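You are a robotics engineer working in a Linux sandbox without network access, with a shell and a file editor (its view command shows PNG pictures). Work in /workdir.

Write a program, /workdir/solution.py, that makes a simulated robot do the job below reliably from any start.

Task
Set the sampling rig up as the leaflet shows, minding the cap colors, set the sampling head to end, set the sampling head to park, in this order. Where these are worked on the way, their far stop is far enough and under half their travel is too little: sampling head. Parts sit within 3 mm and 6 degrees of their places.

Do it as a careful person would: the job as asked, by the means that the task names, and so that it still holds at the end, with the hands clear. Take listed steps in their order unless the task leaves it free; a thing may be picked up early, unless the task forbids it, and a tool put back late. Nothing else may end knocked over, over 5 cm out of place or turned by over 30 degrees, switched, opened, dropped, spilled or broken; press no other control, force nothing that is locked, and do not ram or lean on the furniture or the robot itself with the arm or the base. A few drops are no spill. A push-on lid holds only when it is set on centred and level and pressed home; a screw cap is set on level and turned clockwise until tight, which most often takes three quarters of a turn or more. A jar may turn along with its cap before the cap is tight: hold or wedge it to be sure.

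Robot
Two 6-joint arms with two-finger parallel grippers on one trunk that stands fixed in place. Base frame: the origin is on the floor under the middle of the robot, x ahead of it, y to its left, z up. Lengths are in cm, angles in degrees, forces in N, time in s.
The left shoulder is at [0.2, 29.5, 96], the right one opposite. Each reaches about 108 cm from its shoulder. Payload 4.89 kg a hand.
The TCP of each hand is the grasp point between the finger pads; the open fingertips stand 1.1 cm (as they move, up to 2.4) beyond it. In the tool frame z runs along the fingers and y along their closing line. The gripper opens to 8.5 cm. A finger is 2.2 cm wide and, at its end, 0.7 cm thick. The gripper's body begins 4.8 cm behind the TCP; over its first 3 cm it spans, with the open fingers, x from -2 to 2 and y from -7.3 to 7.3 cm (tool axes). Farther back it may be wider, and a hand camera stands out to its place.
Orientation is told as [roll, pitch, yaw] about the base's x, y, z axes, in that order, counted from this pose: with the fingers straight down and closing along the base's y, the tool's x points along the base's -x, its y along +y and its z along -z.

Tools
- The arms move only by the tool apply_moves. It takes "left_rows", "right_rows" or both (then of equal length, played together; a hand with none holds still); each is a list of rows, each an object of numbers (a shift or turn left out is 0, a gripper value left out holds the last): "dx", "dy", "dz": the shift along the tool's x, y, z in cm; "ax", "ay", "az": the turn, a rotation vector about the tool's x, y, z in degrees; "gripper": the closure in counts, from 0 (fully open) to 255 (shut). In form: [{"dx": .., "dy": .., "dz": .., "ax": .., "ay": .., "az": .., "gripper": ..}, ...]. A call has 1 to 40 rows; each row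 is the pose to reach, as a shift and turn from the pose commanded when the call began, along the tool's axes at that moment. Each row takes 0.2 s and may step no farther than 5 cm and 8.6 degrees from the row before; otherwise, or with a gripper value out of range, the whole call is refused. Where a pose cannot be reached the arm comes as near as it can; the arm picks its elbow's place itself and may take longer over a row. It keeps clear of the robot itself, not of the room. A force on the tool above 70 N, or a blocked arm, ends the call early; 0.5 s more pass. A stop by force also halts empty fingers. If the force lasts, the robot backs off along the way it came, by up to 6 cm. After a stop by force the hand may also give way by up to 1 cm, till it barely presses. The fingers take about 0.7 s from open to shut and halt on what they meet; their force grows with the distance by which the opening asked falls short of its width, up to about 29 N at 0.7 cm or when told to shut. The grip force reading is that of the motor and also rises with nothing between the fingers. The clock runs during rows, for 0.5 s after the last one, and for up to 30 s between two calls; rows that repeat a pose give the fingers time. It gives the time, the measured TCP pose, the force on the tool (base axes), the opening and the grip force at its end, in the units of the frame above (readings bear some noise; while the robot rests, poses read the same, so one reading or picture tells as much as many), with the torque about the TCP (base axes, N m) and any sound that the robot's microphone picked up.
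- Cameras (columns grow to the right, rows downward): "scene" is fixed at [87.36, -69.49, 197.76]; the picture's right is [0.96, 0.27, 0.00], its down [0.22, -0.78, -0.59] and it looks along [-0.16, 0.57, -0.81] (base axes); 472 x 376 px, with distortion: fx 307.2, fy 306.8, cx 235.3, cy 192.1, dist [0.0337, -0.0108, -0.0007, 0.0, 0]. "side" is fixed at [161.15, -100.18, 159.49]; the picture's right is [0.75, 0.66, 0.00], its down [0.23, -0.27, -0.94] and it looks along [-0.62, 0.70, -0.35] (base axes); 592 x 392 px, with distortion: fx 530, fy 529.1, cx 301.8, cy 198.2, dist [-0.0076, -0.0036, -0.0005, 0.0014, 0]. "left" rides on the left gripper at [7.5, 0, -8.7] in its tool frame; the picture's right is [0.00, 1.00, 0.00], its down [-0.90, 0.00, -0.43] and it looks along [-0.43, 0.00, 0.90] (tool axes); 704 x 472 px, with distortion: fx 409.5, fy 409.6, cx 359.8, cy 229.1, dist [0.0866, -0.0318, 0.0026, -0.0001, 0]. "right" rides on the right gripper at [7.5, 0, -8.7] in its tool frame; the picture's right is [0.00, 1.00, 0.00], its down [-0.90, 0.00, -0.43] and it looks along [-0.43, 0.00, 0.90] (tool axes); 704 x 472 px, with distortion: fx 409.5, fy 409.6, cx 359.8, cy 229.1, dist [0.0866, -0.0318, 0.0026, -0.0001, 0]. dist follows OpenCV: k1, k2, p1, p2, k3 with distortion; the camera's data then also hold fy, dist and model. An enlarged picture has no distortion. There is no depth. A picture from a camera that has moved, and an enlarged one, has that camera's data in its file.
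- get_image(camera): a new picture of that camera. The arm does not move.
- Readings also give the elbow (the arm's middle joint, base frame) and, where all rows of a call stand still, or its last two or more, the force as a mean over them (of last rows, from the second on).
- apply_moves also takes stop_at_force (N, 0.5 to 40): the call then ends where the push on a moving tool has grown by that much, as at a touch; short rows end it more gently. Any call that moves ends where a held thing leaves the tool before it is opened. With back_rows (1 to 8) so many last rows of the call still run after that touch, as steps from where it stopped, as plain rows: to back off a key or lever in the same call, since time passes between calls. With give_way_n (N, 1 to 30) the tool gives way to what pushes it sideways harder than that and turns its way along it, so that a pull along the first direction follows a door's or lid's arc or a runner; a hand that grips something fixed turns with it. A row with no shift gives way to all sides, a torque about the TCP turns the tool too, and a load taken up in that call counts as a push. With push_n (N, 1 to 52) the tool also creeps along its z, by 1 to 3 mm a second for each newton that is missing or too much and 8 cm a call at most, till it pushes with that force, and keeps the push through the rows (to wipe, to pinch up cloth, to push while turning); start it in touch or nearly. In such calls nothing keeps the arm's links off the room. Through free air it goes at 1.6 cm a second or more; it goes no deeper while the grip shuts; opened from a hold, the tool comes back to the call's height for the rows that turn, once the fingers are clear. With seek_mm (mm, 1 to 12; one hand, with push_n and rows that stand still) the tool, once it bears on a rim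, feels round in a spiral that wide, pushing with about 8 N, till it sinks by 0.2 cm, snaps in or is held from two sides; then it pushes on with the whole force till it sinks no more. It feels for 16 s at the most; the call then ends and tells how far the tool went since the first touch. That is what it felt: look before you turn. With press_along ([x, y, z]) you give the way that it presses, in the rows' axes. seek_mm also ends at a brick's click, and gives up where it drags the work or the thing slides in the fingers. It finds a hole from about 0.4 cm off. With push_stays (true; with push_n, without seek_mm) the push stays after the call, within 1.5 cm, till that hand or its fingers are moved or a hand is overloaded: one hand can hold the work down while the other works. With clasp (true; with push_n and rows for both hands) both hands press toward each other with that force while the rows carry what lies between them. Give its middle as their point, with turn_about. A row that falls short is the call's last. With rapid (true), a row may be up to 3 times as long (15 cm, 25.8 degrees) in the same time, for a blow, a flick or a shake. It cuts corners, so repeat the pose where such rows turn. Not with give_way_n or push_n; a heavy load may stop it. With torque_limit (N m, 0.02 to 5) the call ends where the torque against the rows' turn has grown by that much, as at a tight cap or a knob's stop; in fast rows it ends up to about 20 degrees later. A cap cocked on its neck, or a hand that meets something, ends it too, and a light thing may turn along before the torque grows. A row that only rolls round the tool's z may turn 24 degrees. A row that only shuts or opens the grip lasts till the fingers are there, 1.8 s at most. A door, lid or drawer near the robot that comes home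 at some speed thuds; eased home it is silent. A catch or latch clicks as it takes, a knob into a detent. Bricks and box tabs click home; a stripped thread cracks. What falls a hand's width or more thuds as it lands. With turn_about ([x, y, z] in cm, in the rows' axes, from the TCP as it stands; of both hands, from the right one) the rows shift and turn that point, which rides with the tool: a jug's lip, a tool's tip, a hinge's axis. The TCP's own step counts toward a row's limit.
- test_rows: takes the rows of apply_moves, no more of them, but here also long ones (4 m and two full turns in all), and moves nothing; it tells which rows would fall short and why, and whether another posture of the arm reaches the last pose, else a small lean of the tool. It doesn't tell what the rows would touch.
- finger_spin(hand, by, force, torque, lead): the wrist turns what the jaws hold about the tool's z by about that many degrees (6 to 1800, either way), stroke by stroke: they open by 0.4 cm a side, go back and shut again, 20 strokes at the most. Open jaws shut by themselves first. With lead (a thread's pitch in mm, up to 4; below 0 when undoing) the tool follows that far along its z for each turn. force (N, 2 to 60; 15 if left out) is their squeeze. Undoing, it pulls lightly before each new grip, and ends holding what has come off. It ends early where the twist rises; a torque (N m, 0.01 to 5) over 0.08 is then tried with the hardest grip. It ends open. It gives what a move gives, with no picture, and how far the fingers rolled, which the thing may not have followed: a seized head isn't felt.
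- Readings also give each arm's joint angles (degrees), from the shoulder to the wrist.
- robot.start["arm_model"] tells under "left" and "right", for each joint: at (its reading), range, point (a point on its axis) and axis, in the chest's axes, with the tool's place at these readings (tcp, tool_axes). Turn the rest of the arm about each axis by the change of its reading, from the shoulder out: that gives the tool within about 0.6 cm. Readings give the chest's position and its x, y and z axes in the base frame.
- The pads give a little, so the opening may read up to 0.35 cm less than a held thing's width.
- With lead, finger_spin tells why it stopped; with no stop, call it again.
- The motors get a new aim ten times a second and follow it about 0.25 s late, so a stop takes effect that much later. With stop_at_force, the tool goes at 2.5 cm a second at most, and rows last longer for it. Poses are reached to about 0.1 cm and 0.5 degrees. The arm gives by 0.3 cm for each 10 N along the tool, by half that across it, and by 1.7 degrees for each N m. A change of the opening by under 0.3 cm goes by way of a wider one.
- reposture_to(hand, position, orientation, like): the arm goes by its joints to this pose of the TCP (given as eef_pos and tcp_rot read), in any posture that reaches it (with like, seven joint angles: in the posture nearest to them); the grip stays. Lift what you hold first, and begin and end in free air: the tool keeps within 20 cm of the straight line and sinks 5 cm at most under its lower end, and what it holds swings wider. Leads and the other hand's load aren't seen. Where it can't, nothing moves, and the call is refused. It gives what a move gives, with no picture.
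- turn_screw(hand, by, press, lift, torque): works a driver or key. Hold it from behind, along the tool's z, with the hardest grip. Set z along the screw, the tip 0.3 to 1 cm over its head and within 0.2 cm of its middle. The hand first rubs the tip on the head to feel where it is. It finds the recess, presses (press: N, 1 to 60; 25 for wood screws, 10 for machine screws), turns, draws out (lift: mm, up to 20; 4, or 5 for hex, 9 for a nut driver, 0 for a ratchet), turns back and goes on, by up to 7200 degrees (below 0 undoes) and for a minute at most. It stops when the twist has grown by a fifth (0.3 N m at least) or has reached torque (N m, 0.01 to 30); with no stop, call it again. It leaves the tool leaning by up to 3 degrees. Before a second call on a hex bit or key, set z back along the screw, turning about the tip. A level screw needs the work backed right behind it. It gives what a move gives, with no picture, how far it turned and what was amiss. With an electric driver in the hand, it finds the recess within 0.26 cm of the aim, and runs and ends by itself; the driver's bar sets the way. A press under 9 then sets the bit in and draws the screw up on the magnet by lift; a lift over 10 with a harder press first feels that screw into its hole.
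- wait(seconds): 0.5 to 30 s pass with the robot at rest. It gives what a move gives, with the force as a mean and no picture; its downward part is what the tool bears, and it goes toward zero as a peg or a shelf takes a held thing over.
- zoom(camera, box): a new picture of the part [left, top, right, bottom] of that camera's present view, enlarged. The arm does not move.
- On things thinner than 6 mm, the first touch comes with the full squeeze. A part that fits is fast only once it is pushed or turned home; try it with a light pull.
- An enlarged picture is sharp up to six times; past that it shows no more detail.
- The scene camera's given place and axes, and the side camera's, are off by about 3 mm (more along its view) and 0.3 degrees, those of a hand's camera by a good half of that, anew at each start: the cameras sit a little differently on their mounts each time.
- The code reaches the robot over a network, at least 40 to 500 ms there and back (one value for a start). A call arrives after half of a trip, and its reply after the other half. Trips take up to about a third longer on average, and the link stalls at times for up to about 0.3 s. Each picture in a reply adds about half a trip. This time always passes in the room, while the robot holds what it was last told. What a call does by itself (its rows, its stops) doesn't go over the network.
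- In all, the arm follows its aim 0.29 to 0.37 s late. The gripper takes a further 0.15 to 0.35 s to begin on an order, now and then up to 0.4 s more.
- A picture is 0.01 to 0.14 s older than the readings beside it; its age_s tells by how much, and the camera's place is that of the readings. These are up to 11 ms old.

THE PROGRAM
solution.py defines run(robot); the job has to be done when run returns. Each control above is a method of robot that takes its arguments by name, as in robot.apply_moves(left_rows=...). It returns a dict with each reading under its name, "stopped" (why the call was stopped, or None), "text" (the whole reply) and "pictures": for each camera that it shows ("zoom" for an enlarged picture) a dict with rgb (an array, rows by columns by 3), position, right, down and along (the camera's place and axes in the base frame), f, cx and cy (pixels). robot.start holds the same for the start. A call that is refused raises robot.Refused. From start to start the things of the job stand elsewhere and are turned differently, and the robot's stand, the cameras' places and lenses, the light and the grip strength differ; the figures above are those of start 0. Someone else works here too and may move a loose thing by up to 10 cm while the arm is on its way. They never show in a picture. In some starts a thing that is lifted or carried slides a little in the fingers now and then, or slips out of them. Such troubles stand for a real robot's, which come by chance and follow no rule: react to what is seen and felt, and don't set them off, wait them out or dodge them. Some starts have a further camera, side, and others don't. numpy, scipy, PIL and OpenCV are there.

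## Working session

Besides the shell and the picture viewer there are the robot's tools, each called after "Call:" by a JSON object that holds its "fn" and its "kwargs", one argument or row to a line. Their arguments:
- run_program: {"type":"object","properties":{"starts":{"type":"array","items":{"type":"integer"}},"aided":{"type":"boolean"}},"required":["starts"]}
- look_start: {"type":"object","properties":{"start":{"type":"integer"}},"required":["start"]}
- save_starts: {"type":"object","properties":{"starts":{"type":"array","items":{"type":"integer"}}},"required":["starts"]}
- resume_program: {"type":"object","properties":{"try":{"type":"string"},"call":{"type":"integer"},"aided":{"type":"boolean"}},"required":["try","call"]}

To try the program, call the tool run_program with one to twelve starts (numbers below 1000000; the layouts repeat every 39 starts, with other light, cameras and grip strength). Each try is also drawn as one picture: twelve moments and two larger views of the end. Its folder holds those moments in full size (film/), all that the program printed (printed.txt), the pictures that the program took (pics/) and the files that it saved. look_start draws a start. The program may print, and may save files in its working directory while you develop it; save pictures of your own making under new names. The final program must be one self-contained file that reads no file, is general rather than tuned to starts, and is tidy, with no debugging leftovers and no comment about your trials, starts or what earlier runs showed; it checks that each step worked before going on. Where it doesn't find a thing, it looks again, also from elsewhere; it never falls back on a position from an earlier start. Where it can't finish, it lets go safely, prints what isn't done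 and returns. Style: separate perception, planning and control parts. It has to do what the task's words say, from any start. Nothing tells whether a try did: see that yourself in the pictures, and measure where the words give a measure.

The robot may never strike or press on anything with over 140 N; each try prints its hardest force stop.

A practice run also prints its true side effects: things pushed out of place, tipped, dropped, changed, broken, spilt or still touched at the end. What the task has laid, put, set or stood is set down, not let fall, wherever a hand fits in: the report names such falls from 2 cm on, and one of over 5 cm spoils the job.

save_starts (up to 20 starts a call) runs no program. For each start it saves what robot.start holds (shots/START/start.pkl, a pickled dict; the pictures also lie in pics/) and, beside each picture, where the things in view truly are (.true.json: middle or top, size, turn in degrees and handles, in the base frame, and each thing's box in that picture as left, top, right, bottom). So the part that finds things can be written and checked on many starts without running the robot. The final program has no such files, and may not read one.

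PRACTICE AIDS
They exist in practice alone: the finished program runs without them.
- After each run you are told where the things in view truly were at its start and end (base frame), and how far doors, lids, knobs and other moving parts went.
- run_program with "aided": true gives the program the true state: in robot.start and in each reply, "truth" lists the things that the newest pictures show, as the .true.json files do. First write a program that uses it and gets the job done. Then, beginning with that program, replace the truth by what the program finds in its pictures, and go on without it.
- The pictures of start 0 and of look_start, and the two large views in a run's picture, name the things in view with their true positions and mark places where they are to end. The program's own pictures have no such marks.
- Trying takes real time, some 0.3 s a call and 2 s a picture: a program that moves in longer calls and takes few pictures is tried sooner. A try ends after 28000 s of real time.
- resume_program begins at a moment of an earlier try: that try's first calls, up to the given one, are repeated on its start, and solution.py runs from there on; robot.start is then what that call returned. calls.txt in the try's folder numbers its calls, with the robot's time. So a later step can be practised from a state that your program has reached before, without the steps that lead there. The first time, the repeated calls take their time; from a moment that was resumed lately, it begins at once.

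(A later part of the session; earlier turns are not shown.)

```bash
cd /workdir; cat src/e_parts.py src/b_shapes.py
```

```text
from d_rig import *  # build: drop
from z_weights import WEIGHTS  # build: drop

# =====================================================================================
# Perception: the loose parts
# =====================================================================================

LAYERS = [("down", 3, 16), ("conv", 16, 16), ("down", 16, 32), ("conv", 32, 32), ("down", 32, 32), ("conv", 32, 32),
          ("down", 32, 32), ("conv", 32, 32), ("conv", 32, 32), ("up", 32, 32), ("conv", 32, 32), ("up", 32, 32),
          ("conv", 32, 32), ("up", 32, 16), ("conv", 16, 32), ("out", 32, len(CLASSES))]
OPENINGS = ("mouth", "well")
LARGEST_SCALE = 27.0
PAD_MIDDLE = np.array([0.0, 0.0, 1.5])


@cache
def network():
    """Matrix and bias of each layer. WEIGHTS holds, for each, the columns' scales, the bias and the rounded matrix."""
    data, at, layers = lzma.decompress(base64.b85decode("".join(WEIGHTS.split()))), 0, []
    for kind, inputs, outputs in LAYERS:
        rows, columns = inputs * {"down": 4, "conv": 9}.get(kind, 1), outputs * (4 if kind == "up" else 1)
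        scale, bias = np.frombuffer(data, np.float16, 2 * columns, at).astype(np.float32).reshape(2, columns)
        layers.append((np.frombuffer(data, np.int8, rows * columns, at + 4 * columns).reshape(rows, columns) * scale, bias))
        at += (4 + rows) * columns
    return layers


def classify(rgb, white):
    """The probability of each class at every second pixel, by a small U-shaped convolutional network."""
    height, width = rgb.shape[:2]
    x = np.pad((np.sqrt(rgb / np.float32(white)) - 0.7) * 4, ((0, -height % 16), (0, -width % 16), (0, 0)), mode="edge")
    skips = []
    for (kind, inputs, outputs), (matrix, bias) in zip(LAYERS, network()):
        h, w = x.shape[:2]
        if kind == "down":
            skips.append(x)
            x = np.maximum(x.reshape(h // 2, 2, w // 2, -1).swapaxes(1, 2).reshape(h // 2, w // 2, -1) @ matrix + bias, 0)
        elif kind == "conv":
            padded = np.pad(x, ((1, 1), (1, 1), (0, 0)))
            rows = np.concatenate([padded[:, k:k + w] for k in range(3)], axis=-1)
            total = sum(rows[k:k + h] @ part for k, part in enumerate(np.split(matrix, 3)))
            x = np.maximum(total + bias + (x if inputs == outputs else 0), 0)
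        elif kind == "up":
            x = (x @ matrix + bias).reshape(h, w, 2, -1).swapaxes(1, 2).reshape(2 * h, 2 * w, -1) + skips.pop()
        else:
            x = x @ matrix + bias
    x = np.exp(x - x.max(axis=-1, keepdims=True))[:height // 2, :width // 2]
    return x / x.sum(axis=-1, keepdims=True)


def label(view, focus):
    """Adds the class maps to a view, working at a size that suits things as far away as the focus."""
    size = 2 * np.round(view.size / 2 * min(1.0, LARGEST_SCALE / view.scale_at(focus))).astype(int)
    chances = classify(cv2.resize(view.rgb, tuple(size), interpolation=cv2.INTER_AREA), np.percentile(view.rgb, 85) + 10)
    view.labels = np.round(255 * np.moveaxis(chances, -1, 0)).astype(np.uint8)
    return view


def class_map(view, names):
    total = view.labels[[CLASSES.index(name) for name in set(names)]].sum(axis=0, dtype=np.float32) / 255
    return cv2.resize(total, tuple(view.size), interpolation=cv2.INTER_LINEAR)


def in_sight(view, points, solids, slack=0.3):
    """Which points lie in the picture, hidden neither by the hand's fingers nor by the solids."""
    uv = view.project(points)
    seen = view.inside(uv) & ~pick(view.fingers, uv) & ((points - view.eye) @ view.T[:3, 2] > 1)
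    rays, lengths = unit(points - view.eye), np.linalg.norm(points - view.eye, axis=-1)
    middle = points.reshape(-1, 3).mean(axis=0)
    spread, toward = np.linalg.norm(points - middle, axis=-1).max(), unit(middle - view.eye)
    for solid in solids:
        if np.linalg.norm(np.cross(solid.T[:3, 3] - view.eye, toward)) < spread + np.linalg.norm(solid.half):
            seen &= solid.entry(view.eye, rays) > lengths - slack
    return seen


@dataclass(eq=False)
class Part:
    """A loose part, with the name of the seat that it is in, and the views that showed it where it now is.

    faint: it was once thought gone and then found in the same place, so a passing glance is not enough to doubt it.
    """
    kind: Kind
    T: np.ndarray
    seat: str = None
    views: list = field(default_factory=list)
    faint: bool = False

    @property
    def middle(self):
        return apply(self.T, self.kind.middle)

    def solids(self):
        return [section.carried(self.T, "part") for section in self.kind.sections if section.name not in OPENINGS]


def compare(kind, T, view, occluders):
    """How well a part at T matches a view (0 to 1), and the area (sq cm) and the share of it that are in sight."""
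    sections, middle = [section.carried(T) for section in kind.sections], apply(T, kind.middle)
    scale = view.scale_at(middle)
    if scale > view.f / 6 or not view.inside(view.project(middle), -6 * scale):
        return 0.0, 0.0, 0.0
    uv = view.project(np.vstack([section.corners() for section in sections]))
    step = max(1.0, 0.08 * kind.width * scale)
    low, high = np.maximum(uv.min(axis=0), -view.size), np.minimum(uv.max(axis=0), 2 * view.size)
    grid = np.stack(np.meshgrid(*[np.arange(a, b, step) for a, b in zip(low, high)]), axis=-1).reshape(-1, 2)
    rays = view.rays(grid)
    entries = np.stack([section.entry(view.eye, rays) for section in sections])
    hit = np.isfinite(entries.min(axis=0))
    seen = hit.any() and in_sight(view, view.eye + rays[hit] * entries.min(axis=0)[hit, None], occluders, 0.1)
    if not np.any(seen):
        return 0.0, 0.0, 0.0
    classes = np.array([CLASSES.index(section.name) for section in sections])[entries.argmin(axis=0)[hit][seen]]
    chances = pick(np.moveaxis(view.labels, 0, -1), (grid[hit][seen] + 0.5) * view.labels.shape[2] / view.size[0] - 0.5) / 255
    present, counts = np.unique(classes, return_counts=True)
    match = np.average([chances[classes == c, c].mean() for c in present], weights=np.sqrt(counts))
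    return float(match), seen.sum() * (step / scale) ** 2, seen.mean()


def agreement(kind, T, views, occluders):
    """The match over all views that show enough of the part, and how many do."""
    matches = [match for match, area, _ in (compare(kind, T, view, occluders) for view in views) if area > 0.4 * kind.width**2]
    return (float(np.mean(matches)) if matches else 0.0), len(matches)


def part_marks(kind, T, view, occluders, reach):
    """The outlines of a part's sections as found in the class maps of one view."""
    marks, openings = [], [section.name for section in kind.sections if section.name in OPENINGS]
    bodies = [section for section in kind.sections if section.name not in OPENINGS]
    pixels = max(2.5, reach * view.scale_at(apply(T, kind.middle)))
    for section in kind.sections:
        if section.name in OPENINGS and dot(unit(view.eye - apply(T, section.T[:3, 3])), T[:3, 2]) < 0.3:
            continue
        points, normals = outline(view, section.corners(), T, 3.0)
        others = [body.carried(T) for body in bodies if body is not section and section.name not in OPENINGS]
        inward = apply(T, points + 0.08 * unit(section.T[:3, 3] - points))
        keep = in_sight(view, apply(T, points), occluders) & in_sight(view, inward, others, 0.15)
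        if keep.sum() > 2:
            image = class_map(view, [section.name] + openings)
            marks.append(mark_edges(view, image, points[keep], normals[keep], T, pixels, 0.3))
    return marks


def fit_part(kind, T, views, occluders, reaches, stiffness=None):
    """Fits a part's pose to its outlines. stiffness(T) gives residuals that hold the pose to what is known of it."""
    centre, spin = pose(kind.middle), 100.0 if kind.sections[0].round else 0.1
    for reach in reaches:
        marks = [m for view in views for m in part_marks(kind, T, view, occluders, reach) if len(m.points)]
        if not marks:
            break

        def moved(x):
            return nudged(T @ centre, x) @ inverse(centre)

        def misfit(x):
            at = moved(x)
            return np.concatenate([m.misfit(at) for m in marks])

        def prior(x):
            return np.concatenate([x * [1, 1, 1, 0.1, 0.1, spin], stiffness(moved(x)) if stiffness else []])

        T = moved(robust_solve(misfit, 6, prior, max(1.0, 6 * reach))[0])
    return T


def standing_on(level):
    """A stiffness that keeps a part upright with its foot at this height."""
    return lambda T: 3000 * np.array([T[0, 2], T[1, 2], 0.2 * (T[2, 3] - level)])


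def lying_on(level, kind):
    """A stiffness that keeps a part on its side, resting at this height."""
    return lambda T: 3000 * np.array([T[2, 2], 0.2 * (apply(T, kind.middle)[2] - level - kind.sections[0].half[0])])


def held_like(expected, tool):
    """A stiffness that lets a held part sink and pivot between the pads, and hardly do anything else."""
    def stiffness(T):
        motion = inverse(tool) @ T @ inverse(expected) @ tool
        shift, up = apply(motion, PAD_MIDDLE) - PAD_MIDDLE, tool[2, :3]
        return np.concatenate([80 * shift - 55 * dot(shift, up) * up, turn_of(motion[:3, :3]) * [20, 2.5, 20]])
    return stiffness


def fit_held(kind, expected, tool, view):
    """The pose of a held part from the picture of the hand that holds it: as expected, unless it has plainly shifted."""
    ends = np.outer([0, kind.height], UP)

    def evidence(T):
        match, area, _ = compare(kind, T, view, [])
        departure = np.linalg.norm(apply(T, ends) - apply(expected, ends), axis=1).mean()
        return (match - 0.4) * area * view.scale_at(apply(T, kind.middle)) ** 2 / (1 + 0.08 * min(departure, 2.0))

    def refined(T):
        return fit_part(kind, T, [view], [], (0.4, 0.25, 0.2), held_like(T, tool))

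    best = refined(expected)
    if compare(kind, best, view, [])[0] < 0.8:
        pads = tool @ pose(PAD_MIDDLE)
        slips = [nudged(pads, [x, 0, z, 0, pivot, 0]) @ inverse(pads) @ expected
                 for x in (-1, -0.5, 0, 0.5, 1) for z in (-0.6, 0, 0.6, 1.2) for pivot in (-45, -30, -18, -8, 0, 8, 18, 30, 45)]
        other = max(map(refined, sorted(slips, key=evidence)[-4:]), key=evidence)
        best = other if evidence(other) > 1.2 * max(evidence(best), 0) else best
    seen_to_move = np.linalg.norm(np.cross(apply(best, ends) - apply(expected, ends), unit(apply(expected, ends) - view.eye)), axis=1)
    return best if seen_to_move.max() > 0.22 and evidence(best) > 1.1 * max(evidence(expected), 0) else expected


class Ballot:
    """A grid of points in a box, on which views vote for the classes that they show there."""

    def __init__(self, views, region, shut_out):
        self.views, self.shape = views, np.ceil(region.half / 0.2).astype(int)
        cells = (np.indices(self.shape).reshape(3, -1).T + 0.5) / self.shape
        self.points = apply(region.T, (2 * cells - 1) * region.half)
        allowed = np.all([solid.distance(self.points) > 0 for solid in shut_out], axis=0)
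        self.sights, self.count = [], np.zeros(len(self.points), np.float32)
        for view in views:
            uv = view.project(self.points)
            seen = np.flatnonzero(allowed & view.inside(uv) & ~pick(view.fingers, uv))
            self.sights.append((seen, np.round(uv[seen]).astype(np.int16)))
            self.count[seen] += 1

    def spots(self, name, apart, count):
        """The likeliest places of a class, best first."""
        total = np.zeros_like(self.count)
        for view, (seen, uv) in zip(self.views, self.sights):
            total[seen] += class_map(view, [name])[uv[:, 1], uv[:, 0]]
        score = np.where(total > 1.2, total / (self.count + 0.5), 0).reshape(self.shape) ** 2
        score = ndimage.gaussian_filter(score, apart / 1.6, mode="constant")
        peaks = np.flatnonzero((score == ndimage.maximum_filter(score, 2 * int(apart / 0.8) + 1)) & (score > 0.02))
        return self.points[peaks[np.argsort(-score.ravel()[peaks])[:count]]]


def attitudes(kind):
    """Orientations in which to try a part first."""
    if kind.name == "block":
        leans = turn([[0, 0, 0], [12, 0, 0], [-12, 0, 0], [0, 14, 0], [0, -14, 0]])
        return (turn(np.arange(0, 180, 4.0)[:, None] * UP)[:, None] @ leans).reshape(-1, 3, 3)
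    tilts = range(15, 181, 15) if kind.name != "syringe" else (15, 60, 75, 90)
    return turn([[0, 0, 0]] + [tilt * heading(azimuth) for tilt in tilts
                               for azimuth in np.linspace(0, 360, int(24 * np.sin(np.radians(tilt))) + 1, endpoint=False)])


def guess_poses(kind, spot, views, floor):
    """The best few poses that put the part's first section (the block: one of its wells) at the spot."""
    R = attitudes(kind)
    anchors = [section.T[:3, 3] for section in (kind.sections[1:] if kind.name == "block" else kind.sections[:1])]
    T = np.concatenate([pose(spot - R @ anchor, R) for anchor in anchors])
    bodies = [section for section in kind.sections if section.name not in OPENINGS]
    probes = np.vstack([(b.corners()[::4 if b.round else 1] - b.T[:3, 3]) * 0.75 + b.T[:3, 3] for b in bodies])
    holes = np.array([s.T[:3, 3] for s in kind.sections if s.name in OPENINGS]).reshape(-1, 3)
    score = -0.3 * len(views) * np.maximum(floor - 0.3 - apply(T, probes)[..., 2].min(axis=1), 0)
    for view in views:
        score += pick(class_map(view, [s.name for s in kind.sections]), view.project(apply(T, probes))).mean(axis=1)
        if len(holes):
            facing = dot(unit(view.eye - spot), T[:, :3, 2]) > 0.2
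            score += 0.5 * facing * (pick(class_map(view, OPENINGS), view.project(apply(T, holes))).mean(axis=1) - 0.3)
    return T[np.argsort(-score)[:3]]


def find_part(kind, ballot, occluders, floor, known, likely):
    """The best match for a part of this kind other than the known ones, the likely poses first; None if none is good."""
    sign, size = ("well", 1.2) if kind.name == "block" else (kind.sections[0].name, min(kind.width, 2.4))
    best, best_match = None, 0.55
    places = [(apply(T, kind.sections[0].T[:3, 3]), [T]) for T in likely] + [(spot, []) for spot in ballot.spots(sign, size, 5)]
    for spot, poses in places:
        if any(solid.distance(spot) < 0.3 for part in known if part.kind is kind for solid in part.solids()):
            continue
        near = sorted((view for view in ballot.views if view.inside(view.project(spot))), key=lambda v: -v.scale_at(spot))[:6]
        if poses and agreement(kind, poses[0], near, occluders)[0] < 0.25:
            continue
        for T in poses or guess_poses(kind, spot, near, floor):
            T = fit_part(kind, T, near, occluders, (0.3, 0.2) if poses else (0.8, 0.4, 0.25))
            match, count = agreement(kind, T, near, occluders)
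            middle = apply(T, kind.middle)
            clear = middle[2] > floor and all(np.linalg.norm(part.middle - middle) > 1.0 for part in known)
            if match > best_match and count >= 2 and clear:
                best, best_match = Part(kind, T, views=near), match
            if best_match > 0.8:
                return best
    return best
from a_geometry import *  # build: drop

# =====================================================================================
# Shapes of the hand, the rig and the parts
# =====================================================================================


@dataclass
class Solid:
    """A box or an upright cylinder, with its half sizes, about the origin of pose T."""
    name: str
    T: np.ndarray
    half: np.ndarray
    round: bool = False

    def carried(self, T, name=None):
        return Solid(name or self.name, T @ self.T, self.half, self.round)

    def distance(self, points):
        """How far points are from the surface (< 0 inside)."""
        x, y, z = np.tensordot(self.T[:3, :3].T, points - self.T[:3, 3], (1, -1))
        if self.round:
            over = np.sqrt(x * x + y * y) - self.half[0], np.abs(z) - self.half[2]
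        else:
            over = np.abs(x) - self.half[0], np.abs(y) - self.half[1], np.abs(z) - self.half[2]
        return np.sqrt(sum(np.maximum(d, 0) ** 2 for d in over)) + np.minimum(reduce(np.maximum, over), 0)

    def entry(self, eye, rays):
        """How far each ray from the eye goes before it enters the solid; infinity where it misses."""
        start, rays = (eye - self.T[:3, 3]) @ self.T[:3, :3], rays @ self.T[:3, :3] + 1e-12
        near, far = (-start - np.sign(rays) * self.half) / rays, (-start + np.sign(rays) * self.half) / rays
        enter, leave = near.max(axis=-1), far.min(axis=-1)
        if self.round:
            a, b = dot(rays[..., :2], rays[..., :2]), rays[..., :2] @ start[:2]
            square = b * b - a * (start[:2] @ start[:2] - self.half[0] ** 2)
            root = np.sqrt(np.maximum(square, 0))
            enter = np.where(square > 0, np.maximum(near[..., 2], (-b - root) / a), np.inf)
            leave = np.minimum(far[..., 2], (-b + root) / a)
        return np.where((enter < leave) & (leave > 0), enter, np.inf)

    def corners(self):
        """Points whose convex hull is the solid."""
        if self.round:
            return apply(self.T, np.vstack([circle(self.half[0], z) for z in (-self.half[2], self.half[2])]))
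        return apply(self.T, np.array(list(itertools.product(*zip(-self.half, self.half)))))


def circle(radius, z, centre=(0.0, 0.0), count=32):
    return heading(np.arange(count) * 360.0 / count) * radius + [centre[0], centre[1], z]


def box(name, x, y, z):
    spans = np.array([x, y, z], float)
    return Solid(name, pose(spans.mean(axis=1)), np.ptp(spans, axis=1) / 2)


def cylinder(name, radius, z, centre=(0.0, 0.0)):
    return Solid(name, pose([*centre, np.mean(z)]), np.array([radius, radius, np.ptp(z) / 2]), True)


# --- The hand, in tool axes ---

FULL_GAP, PAD_HALF = 8.5, 1.1
CAMERA_MOUNT = pose([7.5, 0.0, -8.73], turn([0, -25.45, 0]) @ turn([0, 0, 90]))


def fingertip(gap):
    """How far the fingertips stand beyond the TCP at this opening."""
    return np.sqrt(5.75**2 - (gap / 2 - 0.57) ** 2) - 3.3


def beads(start, end, radius, spacing):
    count = int(np.ceil(np.linalg.norm(np.subtract(end, start)) / spacing)) + 1
    return np.column_stack([np.linspace(start, end, count), np.full(count, radius)])


def lattice(x, y, z, radius=0.0):
    return np.array([(*p, radius) for p in itertools.product(x, y, z)])


def finger_balls(gap):
    """Both fingers with their links, as rows of x, y, z, radius."""
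    h, tip = gap / 2, fingertip(gap)
    crank = np.radians(46 * (1 - gap / FULL_GAP))
    knuckle = (3.06 + 3.15 * np.cos(crank) + 0.61 * np.sin(crank), -8.35 + 3.15 * np.sin(crank) - 0.61 * np.cos(crank))
    one = np.vstack(
        [lattice(np.linspace(-PAD_HALF, PAD_HALF, 5), [h, h + 0.72], tip - np.array([0, 0.6, 1.2, 2.0, 2.9, 3.75])),
         lattice([-0.8, 0, 0.8], [h + 1.4], tip - np.array([0.6, 1.3, 2.1, 2.9, 3.6])),
         lattice([-0.8, 0, 0.8], [h + 0.9, h + 1.8], [tip - 4.4], 0.65)]
        + [beads((x, h + 2.75, tip - 5.0), (x, *knuckle), 0.68, 0.9) for x in (-0.5, 0.5)]
        + [beads((x, h + 0.9, tip - 5.2), (x, 1.3, -7.7), 0.65, 1.0) for x in (-1.35, 1.35)])
    return np.vstack([one, one * [1, -1, 1, 1]])


def pad_balls(gap):
    return lattice(np.linspace(-PAD_HALF, PAD_HALF, 3), [-gap / 2, gap / 2], fingertip(gap) - np.array([0, 0.9, 1.8, 2.8]))


HAND_BODY = np.vstack([
    beads((0, -0.8, -6.7), (0, 0.8, -6.7), 2.0, 0.8), beads((0, -2.6, -8.5), (0, 2.6, -8.5), 2.0, 1.3),
    np.column_stack([circle(3.0, -10.7, count=12), np.full(12, 0.9)]), beads((0, 0, -12.3), (0, 0, -19), 4.0, 2.3),
    lattice([-4.9, -3.7], [-1.0, 1.0], [-8.9, -10.3, -11.7], 0.9),
    beads((3.7, 0, -12.5), (7, 0, -11), 0.8, 1.2), lattice([8.15], [-0.5, 0.5], [-10.1], 2.2)])
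LINK_RADII = (7.0, 6.5, 5.8, 5.5, 5.5, 3.9)


def link_balls(chain):
    """Balls along the arm's links, for the chains of Kinematics.solve."""
    out = []
    for k, (radius, count) in enumerate(zip(LINK_RADII, (8, 3, 9, 4, 4, 3))):
        share = np.linspace(0.15 if k == 0 else 0, 1.3 if k in (3, 4) else 1, count)[:, None]
        centres = chain[..., k, None, :] * (1 - share) + chain[..., k + 1, None, :] * share
        out.append(np.concatenate([centres, np.full(centres.shape[:-1] + (1,), radius)], axis=-1))
    return np.concatenate(out, axis=-2)


ROBOT_SOLIDS = [cylinder("robot", 4, (70, 150), (-3, 0)), box("robot", (-12, 8), (-14, 14), (148, 170)),
                box("robot", (-12, 17), (-54, 54), (60, 81))]


def waiting_arm(side):
    """The solids of the parked arm on the left (side 1) or on the right (side -1)."""
    return [cylinder("robot", 7, (85, 146), (18, 35 * side)), box("robot", (-2, 18), (25 * side, 41 * side), (130, 146)),
            box("robot", (0, 36), (45 * side, 82 * side), (130, 166))]


# --- The stage: origin in the middle of the plate's top, x toward the gantry, y toward PARK ---

BENCH_HEIGHT, PLATE_HEIGHT = 90.7, 1.4
BLOCK_SEAT = (-4.0, -11.8)
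CUP_SEATS = {"wash": (-4.0, 5.0), "waste": (-4.0, 0.2)}
LABELS = {"park": (3.5, 16.2), "end": (3.5, -16.2)}
RING_RADIUS, RING_HEIGHT, STOP_HEIGHT = 2.05, 0.92, 0.88
RINGS = [cylinder("ring", RING_RADIUS, (0, RING_HEIGHT), seat) for seat in CUP_SEATS.values()]
STOPS = [solid.carried(pose([*BLOCK_SEAT, 0], turn([0, 0, half_turn])))
         for half_turn in (0, 180)
         for solid in (box("stop", (2.07, 2.75), (5.2, 6.8), (0, STOP_HEIGHT)),
                       box("stop", (2.07, 2.75), (-6.8, -5.2), (0, STOP_HEIGHT)),
                       box("stop", (-1.2, 1.2), (7.57, 8.25), (0, STOP_HEIGHT)))]
LABEL_HALF = (1.0, 2.5)
PLATE = box("plate", (-10, 10), (-23, 23), (-PLATE_HEIGHT, 0))
GANTRY = [box("gantry", (6.6, 9.1), (-22.5, 22.5), (13.6, 16.2))] + [
    solid for s in (-1, 1) for solid in (box("gantry", (7, 9.1), (20.4 * s, 22.6 * s), (0, 16.2)),
                                         box("gantry", (5.2, 10), (19.8 * s, 23 * s), (0, 0.7)))]

# --- The head: origin in the middle of its top, axes as the stage's ---

HEAD_PARK, HEAD_TRAVEL, HEAD_HEIGHT = 16.2, 32.4, 16.05
HEAD_BODY = box("head", (-5.45, 5.0), (-4.7, 4.7), (-3.0, 0))
KNOB = cylinder("knob", 1.0, (1.35, 3.65), (8.0, 0))
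HEAD_SOLIDS = [HEAD_BODY, box("head", (5.0, 10.5), (-2.9, 2.9), (-2.6, 0.6)), KNOB]
POCKETS = ((1.25, 2.8), (1.25, -2.8))
POCKET_DEPTH = 2.45
SYRINGE_HOLE = (-4.0, 0.0)

# --- The parts board: origin under its middle on the bench, y toward the stage ---

BOARD = box("board", (-10, 10), (-11.5, 11.5), (0, 0.6))
SLEEVE = cylinder("sleeve", 1.1, (0.6, 10.6), (6.6, -8.8))
BOARD_RACKS = [box("rack", (-3.05, 0), (-6.6, 10.8), (0.6, 1.9)), box("rack", (4.45, 8.7), (1.25, 10.7), (0.6, 1.9)),
               cylinder("rack", 1.95, (0.6, 1.2), (6.6, -2.4)), cylinder("rack", 1.95, (0.6, 1.2), (-6.6, -8.9))]
BENCH = box("bench", (-15, 90), (-24, 125), (-30, 0))
WORK_TOP = box("work top", (-12.8, 17.3), (-21, 58), (-1, 20))
APPARATUS = [box("apparatus", (22, 90), (5, 125), (0, 14)), box("apparatus", (27, 90), (55, 125), (0, 120))]
PLUG = box("plug", (12.8, 15), (-15, -10.5), (0, 0.65))

# --- The leaflet: origin in the middle of its foot, x up the page, y to its left, z out of it ---

LEAFLET_BY_BOARD = pose([-6.8, 83.2, 0], turn([0, -60, 0]))
LEAFLET_SOLIDS = [box("leaflet", (0, 30.6), (-21.2, 21.2), (-0.6, 0)),
                  box("leaflet", (0, 26), (-21.2, 21.2), (-12, 0))]


# --- The parts: origin in the middle of the foot, z up ---


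@dataclass
class Kind:
    """grip_heights: where the pads may end, best first.

    sections: the part's convex pieces and its openings (flat discs), each named by its class in the label maps.
    """
    name: str
    height: float
    width: float
    grip_heights: tuple
    sections: list

    @property
    def middle(self):
        return self.height / 2 * UP


CAP_COLOURS = ("red", "yellow", "green", "blue", "white")
WELL_PITCH, WELL_DEPTH = 2.9, 2.0
WELLS = [(0.0, WELL_PITCH * k) for k in (2, 1, 0, -1, -2)]
HUB_HEIGHT = 9.8
KINDS = {kind.name: kind for kind in (
    [Kind(f"{colour} vial", 4.7, 1.5, (2.45, 3.0, 1.4, 3.6),
          [cylinder(f"{colour} cap", 0.74, (3.6, 4.7)), cylinder("vial body", 0.72, (0.04, 3.6))])
     for colour in CAP_COLOURS]
    + [Kind(f"{colour} cup", 4.2, 3.2, (1.5, 2.3, 0.7),
            [cylinder(f"{colour} cup", 1.6, (0.08, 4.2)), cylinder("mouth", 1.29, (4.2, 4.21))])
       for colour in ("cream", "orange")]
    + [Kind("rinse vial", 6.2, 2.8, (3.1, 4.1, 1.8, 4.9),
            [cylinder("black cap", 1.38, (4.9, 6.2)), cylinder("rinse body", 1.36, (0.05, 4.9))]),
       Kind("block", 2.6, 4.0, (0.6, 1.1, 1.6),
            [box("block", (-2, 2), (-7.5, 7.5), (0, 2.6))] + [cylinder("well", 0.9, (2.6, 2.61), well) for well in WELLS]),
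       Kind("syringe", 12.7, 2.2, (10.15,),
            [cylinder("hub", 1.1, (HUB_HEIGHT, 11.4)), cylinder("plunger", 0.58, (12.4, 12.7)),
             cylinder("barrel", 0.5, (3.9, HUB_HEIGHT)), cylinder("needle", 0.1, (0, 3.9))])])}
UNSURVEYED = Kind("whatever stands on and around the board", 0, 0, (), [
    box("parts", (-15, 20), (-24, 14), (0, 7)), box("parts", (-15, -9), (14, 45), (0, 6.5)), cylinder("parts", 1.2, (0, 14), (6.6, -8.8))])
KNOB_KIND, KNOB_FOOT = Kind("knob", 2.3, 2.2, (0.2, 0.8), []), pose([8.0, 0, 1.35])
CLASSES = (["nothing"] + [f"{colour} cap" for colour in CAP_COLOURS]
           + ["vial body", "black cap", "rinse body", "cream cup", "orange cup", "mouth", "block", "well",
              "hub", "plunger", "barrel", "needle", "plug"])
```

```bash
cd /workdir; cat src/g_moves.py
```

```text
from e_parts import *  # build: drop
from f_routes import *  # build: drop

# =====================================================================================
# Planning: what is where, and how to move a part
# =====================================================================================

BACK_OFF = 6.0
OVER_RIM = 1.2
PLAY = 0.7
LEAST_ROOM = 0.1
RELAY_COST = 7.0
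CHANCE = np.random.default_rng(0)  # varies viewpoints and passing places, so that a second attempt is not like the first


@dataclass
class Seat:
    """The pose in which a part is to be left, and how deep it sits there. A passing place has no name."""
    T: np.ndarray
    depth: float = 0.0
    name: str = None


@dataclass
class World:
    """What is known of the bench. misses: tool poses at which something went wrong."""
    stage: np.ndarray
    board: np.ndarray
    travel: float = 0.0
    parts: list = field(default_factory=list)
    misses: list = field(default_factory=list)

    @property
    def head(self):
        return self.stage @ pose([0, HEAD_PARK - self.travel, HEAD_HEIGHT])

    @property
    def leaflet(self):
        return self.board @ LEAFLET_BY_BOARD

    def supports(self):
        return [BENCH.carried(self.board), BOARD.carried(self.board), PLATE.carried(self.stage)]

    def fixtures(self):
        return ([solid.carried(self.stage) for solid in GANTRY + RINGS + STOPS]
                + [solid.carried(self.head) for solid in HEAD_SOLIDS]
                + [solid.carried(self.board) for solid in [SLEEVE, *BOARD_RACKS]]
                + [solid.carried(self.leaflet) for solid in LEAFLET_SOLIDS])

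    def surroundings(self):
        return ROBOT_SOLIDS + [solid.carried(self.board) for solid in APPARATUS]

    def loose(self, *without):
        return [solid for part in self.parts if part not in without for solid in part.solids()]

    def occluders(self, *without):
        return self.supports()[1:] + self.fixtures() + self.loose(*without)

    def solids(self, *without):
        return self.supports() + self.fixtures() + self.surroundings() + self.loose(*without)

    def seated(self, name):
        return next((part for part in self.parts if part.seat == name), None)

    def riders(self):
        """The parts that sit in the head."""
        body = HEAD_BODY.carried(self.head)
        return [part for part in self.parts if any(body.distance(solid.T[:3, 3]) < 1.5 for solid in part.solids())]

    def slid(self, travel):
        """This world with the head, and all that it carries, at another place on its rail."""
        shift, riders = (self.travel - travel) * self.stage[:3, 1], self.riders()
        parts = [Part(part.kind, shifted(part.T, shift), part.seat) if part in riders else part for part in self.parts]
        return World(self.stage, self.board, travel, parts, self.misses)

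    def seat(self, name):
        """A seat by its name: "block", "well 1" to "well 5" from the PARK side, a ring's, "pocket 1" or 2, "hole"."""
        word, _, number = name.partition(" ")
        if word == "well":
            foot = [*np.add(BLOCK_SEAT, WELLS[int(number) - 1]), KINDS["block"].height - WELL_DEPTH]
            return Seat(self.stage @ pose(foot), WELL_DEPTH, name)
        if word == "pocket":
            return Seat(self.head @ pose([*POCKETS[int(number) - 1], -POCKET_DEPTH]), POCKET_DEPTH, name)
        if word == "hole":
            return Seat(self.head @ pose([*SYRINGE_HOLE, -HUB_HEIGHT]), HUB_HEIGHT, name)
        if word == "block":
            return Seat(self.stage @ pose([*BLOCK_SEAT, 0]), STOP_HEIGHT, name)
        return Seat(self.stage @ pose([*CUP_SEATS[word], 0]), RING_HEIGHT, name)

    def sleeve(self):
        return Seat(self.board @ pose([*SLEEVE.T[:2, 3], SLEEVE.T[2, 3] + SLEEVE.half[2] - HUB_HEIGHT]), HUB_HEIGHT)

    def in_the_way(self, part, seat):
        """The other parts that stand in this one, or where it has to come down to its seat."""
        way = Body(load_balls(part.kind)), line(seat.T, shifted(seat.T, (seat.depth + OVER_RIM) * UP))
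        return [other for other in self.parts if other is not part and other.kind.name != "block"
                and (way[0].clearance(way[1], other.solids(), 1.0).min() < -0.1 and not other.seat
                     or part.kind.name == "block" and part.solids()[0].distance(other.T[:3, 3]) < -0.3)]

    def level_under(self, points):
        """The height of the bench, board or plate at each place."""
        level = np.full(points.shape[:-1], self.board[2, 3])
        for solid in self.supports()[1:]:
            top = solid.T[2, 3] + solid.half[2]
            level = np.where(solid.distance(points * [1, 1, 0] + top * UP) < 0.01, top, level)
        return level

    def free_places(self, part, attitude):
        """The poses in which a part turned like this can rest on a level place, and how much room it has in each."""
        balls = carry_balls(pose(R=attitude), load_balls(part.kind))
        corners = np.vstack([section.corners() for section in part.kind.sections]) @ attitude.T
        foot = np.append((attitude @ part.kind.middle)[:2], corners[:, 2].min())
        x, y = CHANCE.uniform(0, 1.5, 2)
        grid = apply(self.board, lattice(np.arange(x - 11.5, 16, 1.5), np.arange(y - 19, 56, 1.5), [0])[:, :3])
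        grid[:, 2] = self.level_under(grid)
        rims = grid[:, None] + ((corners[::3] - foot)[:, None] + circle(0.8, 0, count=4)).reshape(-1, 3)
        grid = grid[(np.ptp(self.level_under(rims), axis=1) == 0) & (WORK_TOP.carried(self.board).distance(rims).max(axis=1) < 0)]
        reserved = box("block seat", (-2, 2), (-7.5, 7.5), (0, 3)).carried(self.seat("block").T)
        solids = self.fixtures() + self.surroundings() + self.loose(part) + [reserved, PLUG.carried(self.board)]
        room = Body(balls).clearance(pose((grid - foot)[:, None] + np.outer([0, 6], UP)), solids, 5.0).min(axis=1)
        for step in self.supports()[1:]:
            beside = grid[:, 2] < step.T[2, 3]
            room[beside] = np.minimum(room[beside], Body(balls).clearance(pose(grid[beside] - foot), [step], 5.0) + 1.0)
        overhead = np.min([solid.distance(grid + 15 * UP) for solid in solids], axis=0)
        return pose(grid - foot, attitude)[room > 1.2], np.minimum(room, overhead - 5)[room > 1.2]


def sits_in(part, seat):
    """Whether a part is at a seat, to well within what the task allows."""
    return np.linalg.norm(part.middle - apply(seat.T, part.kind.middle)) < 0.27 and angle_between(part.T[:3, 2], UP) < 6


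def centred(kind, held):
    """A part's pose in tool axes once the pads have squared it up between them."""
    line_of_pads = np.array([0.0, 1.0, 0.0])
    z = unit(held[:3, 2] * [1, 0, 1])
    x = line_of_pads * np.sign(held[1, 0]) if kind.name == "block" else held[:3, 0]
    centre = apply(held, kind.middle) * [1, 0, 1]
    return frame_along(centre - kind.height / 2 * z, z, x)


def seating(seat, near, held, kind):
    """The tool pose next to a given one that puts a part held like this at the seat's pose."""
    now = near @ held
    x = seat[:3, 0] * np.sign(dot(seat[:3, 0], now[:3, 0])) if kind.name == "block" else now[:3, 0]
    return frame_along(seat[:3, 3], seat[:3, 2], x) @ inverse(held)


def load_balls(kind):
    """Balls that cover a part, in its own axes."""
    if kind.name == "block":
        return np.vstack([lattice([-0.8, 0.8], np.linspace(-6.3, 6.3, 9), [1.3], 1.3), lattice([-2, 2], [-7.5, 7.5], [0, 2.6])])
    return np.vstack([beads(s.T[:3, 3] - (s.half[2] - 0.5 * s.half[0]) * UP, s.T[:3, 3] + (s.half[2] - 0.5 * s.half[0]) * UP,
                            s.half[0], 0.8) for s in kind.sections if s.name not in OPENINGS])


def grasp_pose(kind, tilt, low, reach):
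    """The tool's pose in the part's axes, leaning by tilt about its closing line.

    The pads' corners come down to the height low, and at most as far as reach beyond the part's axis.
    """
    sine, cosine = abs(np.sin(np.radians(tilt))), abs(np.cos(np.radians(tilt)))
    across, height = min(1.2 * sine, reach - PAD_HALF * cosine), low + PAD_HALF * sine
    R = turn([0, tilt, 0]) @ TOOL_DOWN
    pad_end = np.array([-np.sign(tilt) * across, 0, height if abs(tilt) <= 90 else kind.height - height])
    return pose(pad_end - fingertip(kind.width) * R[:, 2], R)


@cache
def grasps_of(name):
    """The grasps of a kind of part (or of the knob), and how much each is to be avoided."""
    kind, options = {**KINDS, "knob": KNOB_KIND}[name], []
    tilts = [0] + [sign * tilt for tilt in (15, 30, 45, 60, 75, 89, 91, 105, 120, 135) for sign in (1, -1)]
    reaches = sorted({3.0, kind.width / 2 - 0.25, 0.5}, reverse=True)
    for tilt, (rank, low), reach in itertools.product(tilts, enumerate(kind.grip_heights), reaches):
        T, cost = grasp_pose(kind, tilt, low, reach), 0.5 * rank + 0.5 * reaches.index(reach) + 0.3 * (tilt < 0)
        if reach < 3 and (abs(tilt) < 40 or name in ("block", "knob") or np.allclose(T, options[-1][0])):
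            continue
        if name != "block":
            options.append((T, cost))
        elif abs(tilt) < 50:
            options += [(pose([0, along, 0], turn([0, 0, 90])) @ T, cost + abs(along)) for along in (0, -1.5, 1.5, -3, 3)]
    return np.array([T for T, _ in options]), np.array([cost for _, cost in options])


def backed_off(T, distance=BACK_OFF):
    return shifted(T, -distance * T[..., :3, 2])


def lift_for(part):
    """How far a part has to rise to be free of any holder."""
    return HUB_HEIGHT + 1.8 if part.kind.name == "syringe" and part.T[2, 2] > 0.8 else 4.0


@cache
def gripping_hand(width, play):
    """The hand as it comes to a part of this width, with the pads where they will be once shut on it."""
    balls = np.vstack([finger_balls(width + play), pad_balls(width - 0.1), HAND_BODY])
    balls[balls[:, 3] > 0, 3] += 0.4
    return Body(balls)


class Dock:
    """The ways in which one hand can hold a part at one place: a cost for each grasp and spin about the part's axis."""

    def __init__(self, kinematics, world, kind, T, lift, grasps, without=()):
        self.width, self.lift = kind.width, lift
        self.space = Space(kinematics, world.solids(*without))
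        self.groups = [[s] for s in world.supports()] + [
            [s for s in world.fixtures() + world.surroundings() if s.name != kind.name], world.loose(*without)]
        if kind.name != "block":
            T = frame_along(T[:3, 3], T[:3, 2], -UP if abs(T[2, 2]) < 0.99 else world.stage[:3, 0])
        spins = np.arange(0, 360, 180.0 if kind.name == "block" else 10.0)
        self.tools = T @ pose(R=turn(spins[:, None] * UP)) @ grasps[:, None]
        self.cost = np.full(self.tools.shape[:2], np.inf)
        self.checked = np.zeros(self.cost.shape, bool)
        ends = np.stack([self.tools, backed_off(self.tools), shifted(self.tools, lift * UP)])
        reach = kinematics.solve(ends)[2].min(axis=0)
        ok = (reach > 0) & (self.tools[..., 2, 2] < 0.05)
        lean = angle_between(self.tools[..., :3, 2], -UP) / 45
        self.extra = 0.3 * np.maximum(3 - reach, 0) + 0.6 * lean**2 + 0.25 * lean**4
        for miss in world.misses:
            alike = np.linalg.norm(self.tools[..., :3, 3] - miss[:3, 3], axis=-1) < 1.0
            self.extra += 3.0 * alike * (np.abs(dot(self.tools[..., :3, 1], miss[:3, 1])) > 0.93)
        plug = PLUG.carried(world.board)
        self.extra += 1.0 * (plug.distance(self.tools[..., :3, 3] + 2.4 * self.tools[..., :3, 2]) < 0.5 * kind.width + 0.8)
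        self.cost[ok] = self.extra[ok] + self.crowding(self.tools[ok][:, None])

    def crowding(self, paths, play=PLAY):
        """The cost of how near the hand comes to things along each path."""
        total = np.zeros(len(paths))
        for group in self.groups:
            ok = np.isfinite(total)
            room = gripping_hand(self.width, play).clearance(paths[ok], group, 0.7).min(axis=-1)
            total[ok] += np.where(room < LEAST_ROOM, np.inf, 3 * ((0.7 - room) / 0.6) ** 2)
        return total

    def best(self, grasp):
        """The best spin for this grasp, checked along the hand's way in and out."""
        while True:
            at = grasp, np.argmin(self.cost[grasp])
            if self.checked[at] or np.isinf(self.cost[at]):
                return at
            T = self.tools[at]
            path = np.concatenate([line(backed_off(T), T, 0.8), line(T, shifted(T, self.lift * UP), 0.8)])
            jump = np.abs(np.diff(self.space.kinematics.solve(path)[0], axis=0)).max()
            free = jump < 30 and self.space.arm_room(path[::2]).min() > 0
            self.cost[at] = self.extra[at] + self.crowding(path[None])[0] if free else np.inf
            self.checked[at] = True

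    def opening(self, T):
        """The widest useful opening with which to come to a tool pose."""
        path = line(backed_off(T), T, 0.8)[None]
        least = self.crowding(path)[0]
        return self.width + next(play for play in (2.0, 1.5, 1.1, PLAY) if self.crowding(path, play)[0] <= least + 0.4)


@dataclass
class Move:
    """One hand takes a part at the tool pose pick, coming with this opening, and leaves it at a seat."""
    side: str
    part: Part
    seat: Seat
    pick: np.ndarray
    place: np.ndarray
    opening: float
    cost: float


class Planner:
    """Chooses hands and grasps, and passing places where a part cannot go straight to its seat."""

    def __init__(self, kinematics, world):
        self.kinematics, self.world = kinematics, world

    def docks(self, kind, T, lift, without):
        return {side: Dock(kinematics, self.world, kind, T, lift, grasps_of(kind.name)[0], without)
                for side, kinematics in self.kinematics.items()}

    def join(self, part, seat, picks, places):
        """The cheapest move between two sets of docks; None if no grasp suits both."""
        moves = []
        for side in self.kinematics:
            pick, place = picks[side], places[side]
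            while True:
                total = grasps_of(part.kind.name)[1] + pick.cost.min(axis=1) + place.cost.min(axis=1)
                grasp = np.argmin(total)
                if np.isinf(total[grasp]):
                    break
                a, b = pick.best(grasp), place.best(grasp)
                if grasps_of(part.kind.name)[1][grasp] + pick.cost[a] + place.cost[b] <= total[grasp]:
                    moves.append(Move(side, part, seat, pick.tools[a], place.tools[b], pick.opening(pick.tools[a]), total[grasp]))
                    break
        return min(moves, key=lambda move: move.cost, default=None)

    def resting_places(self, part, attitude, toward, count):
        """Places at which to leave a part turned like this, well apart and best first."""
        poses, room = self.world.free_places(part, attitude)
        spots = apply(poses, part.kind.middle)
        spans = [np.linalg.norm(spots - kinematics.base, axis=1) for kinematics in self.kinematics.values()]
        near_edge = np.maximum(-7 - apply(inverse(self.world.board), spots)[:, 0], 0)
        badness = (2 * np.maximum(4.5 - room, 0) + 0.3 * np.maximum(np.max(spans, axis=0) - 78, 0) + 0.3 * near_edge
                   + 0.05 * (np.linalg.norm(spots - part.middle, axis=1) + np.linalg.norm(spots - toward, axis=1))
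                   + CHANCE.uniform(0, 1, len(spots)))
        chosen = []
        for k in np.argsort(badness):
            if len(chosen) < count and all(np.linalg.norm(spots[k] - other) > 7 for other in [*spots[chosen], part.middle]):
                chosen.append(k)
        return [Seat(T) for T in poses[chosen]]

    def passing_places(self, part, toward):
        """Places at which to leave a part for a while, best first. One that does not stand may be laid on its side."""
        name, stands = part.kind.name, part.T[2, 2] > 0.7
        if name == "block":
            yaws = azimuth_of(part.T[:3, 0]), azimuth_of(self.world.stage[:3, 0])
            return [seat for yaw in yaws for seat in self.resting_places(part, turn(yaw * UP), toward, 4)]
        upright = [self.world.sleeve()] if name == "syringe" else self.resting_places(part, np.eye(3), toward, 8)
        if stands:
            return upright
        lying = [self.resting_places(part, frame_along(0 * UP, axis)[:3, :3], toward, 3)
                 for axis in heading(azimuth_of(part.middle) + CHANCE.normal([145, 215, 180, 105, 255], 10))]
        lying = [seat for rank in itertools.zip_longest(*lying) for seat in rank if seat]
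        return lying[:5] + upright[:3] + lying[5:] + upright[3:]

    def first_move(self, part, seat, ignored=()):
        """The first move that brings a part toward its seat, with the cost of all of them; None if there is none."""
        kind, without = part.kind, (part, *ignored)
        picks = self.docks(kind, part.T, lift_for(part), without)
        if all(np.isinf(dock.cost).all() for dock in picks.values()):
            return None
        places = self.docks(kind, seat.T, seat.depth + OVER_RIM, without)
        best = self.join(part, seat, picks, places)
        if best and best.cost < RELAY_COST + 2 or kind.name == "syringe" and part.T[2, 2] > 0.9:
            return best
        for tried, stop in enumerate(self.passing_places(part, seat.T[:3, 3])):
            if best and best.cost < RELAY_COST + 2 + tried:
                break
            between = self.docks(kind, stop.T, stop.depth + 4.0, without)
            first = self.join(part, stop, picks, between)
            second = first and self.join(part, seat, between, places)
            if second or first and part.T[2, 2] < 0.7:
                first.cost += RELAY_COST + (second.cost if second else 20)
                best = min(first, best or first, key=lambda move: move.cost)
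        return best

    def move_aside(self, part, away_from):
        """A move that takes a part to a passing place well away from a point; None if there is none."""
        picks = self.docks(part.kind, part.T, lift_for(part), [part])
        for stop in self.passing_places(part, part.middle):
            if np.linalg.norm(stop.T[:3, 3] - away_from) > 10:
                move = self.join(part, stop, picks, self.docks(part.kind, stop.T, stop.depth + 4.0, [part]))
                if move:
                    return move
        return None

    def clearing_move(self, part, seat):
        """A move that takes away a neighbour which hinders the hand; None if none would help."""
        neighbours = [other for other in self.world.parts
                      if other is not part and not other.seat and other.kind.name not in ("block", "syringe")
                      and min(solid.distance(other.middle) for solid in part.solids()) < 9]
        options = []
        for ignored in [[other] for other in neighbours] + [neighbours] * (len(neighbours) > 1):
            then = (len(ignored) == 1 or not options) and self.first_move(part, seat, ignored)
            ignored = sorted(ignored, key=lambda other: np.linalg.norm(other.middle - part.middle))
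            move = then and next(filter(None, (self.move_aside(other, part.middle) for other in ignored)), None)
            if move:
                move.cost += RELAY_COST * len(ignored) + then.cost
                options.append(move)
        return min(options, key=lambda move: move.cost, default=None)

    def next_move(self, part, seat):
        """The move to make next so that a part gets to its seat; None if there is none."""
        for other in self.world.in_the_way(part, seat):
            return self.move_aside(other, seat.T[:3, 3])
        move = self.first_move(part, seat)
        if move and move.cost < 18:
            return move
        return min(filter(None, (move, self.clearing_move(part, seat))), key=lambda m: m.cost, default=None)

    def placing(self, side, part, held, seat, near):
        """The tool pose that seats a part held like this (its pose in tool axes), near a given one; None if there is none."""
        dock = Dock(self.kinematics[side], self.world, part.kind, seat.T, seat.depth + OVER_RIM, inverse(held)[None], [part])
        dock.extra += np.linalg.norm(turn_of(near[:3, :3].T @ dock.tools[0, :, :3, :3]), axis=-1) / 60
        dock.cost += dock.extra
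        at = dock.best(0)
        return dock.tools[at] if np.isfinite(dock.cost[at]) else None

    def slide(self, goal):
        """The hand, the grip on the knob and the opening that take the head farthest toward a travel, and how far."""
        grasps, dislike = grasps_of("knob")
        count = int(abs(goal - self.world.travel) / 4) + 2
        options = []
        for side, kinematics in self.kinematics.items():
            worst = None
            for reached, travel in enumerate(np.linspace(self.world.travel, goal, count)):
                world = self.world.slid(travel)
                dock = Dock(kinematics, world, KNOB_KIND, world.head @ KNOB_FOOT, 0.0, grasps)
                first = dock if worst is None else first
                worst = dock.cost if worst is None else np.maximum(worst, dock.cost)
                cost = worst + dislike[:, None] + 2 * np.abs(dot(dock.tools[..., :3, 1], world.stage[:3, 0]))
                for at in zip(*np.unravel_index(np.argsort(cost, axis=None)[:20], cost.shape)):
                    a, b = first.tools[at], dock.tools[at]
                    path = np.concatenate([line(backed_off(a), a), line(a, b), line(b, backed_off(b))])
                    smooth = np.abs(np.diff(kinematics.solve(path)[0], axis=0)).max() < 30
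                    if reached and np.isfinite(cost[at]) and smooth and dock.space.arm_room(path).min() > 0:
                        options.append((cost[at] - 10 * reached, side, a, first, travel))
                        break
        if not options:
            return None
        _, side, grip, dock, travel = min(options, key=lambda option: option[0])
        return side, grip, dock.opening(grip), travel
```

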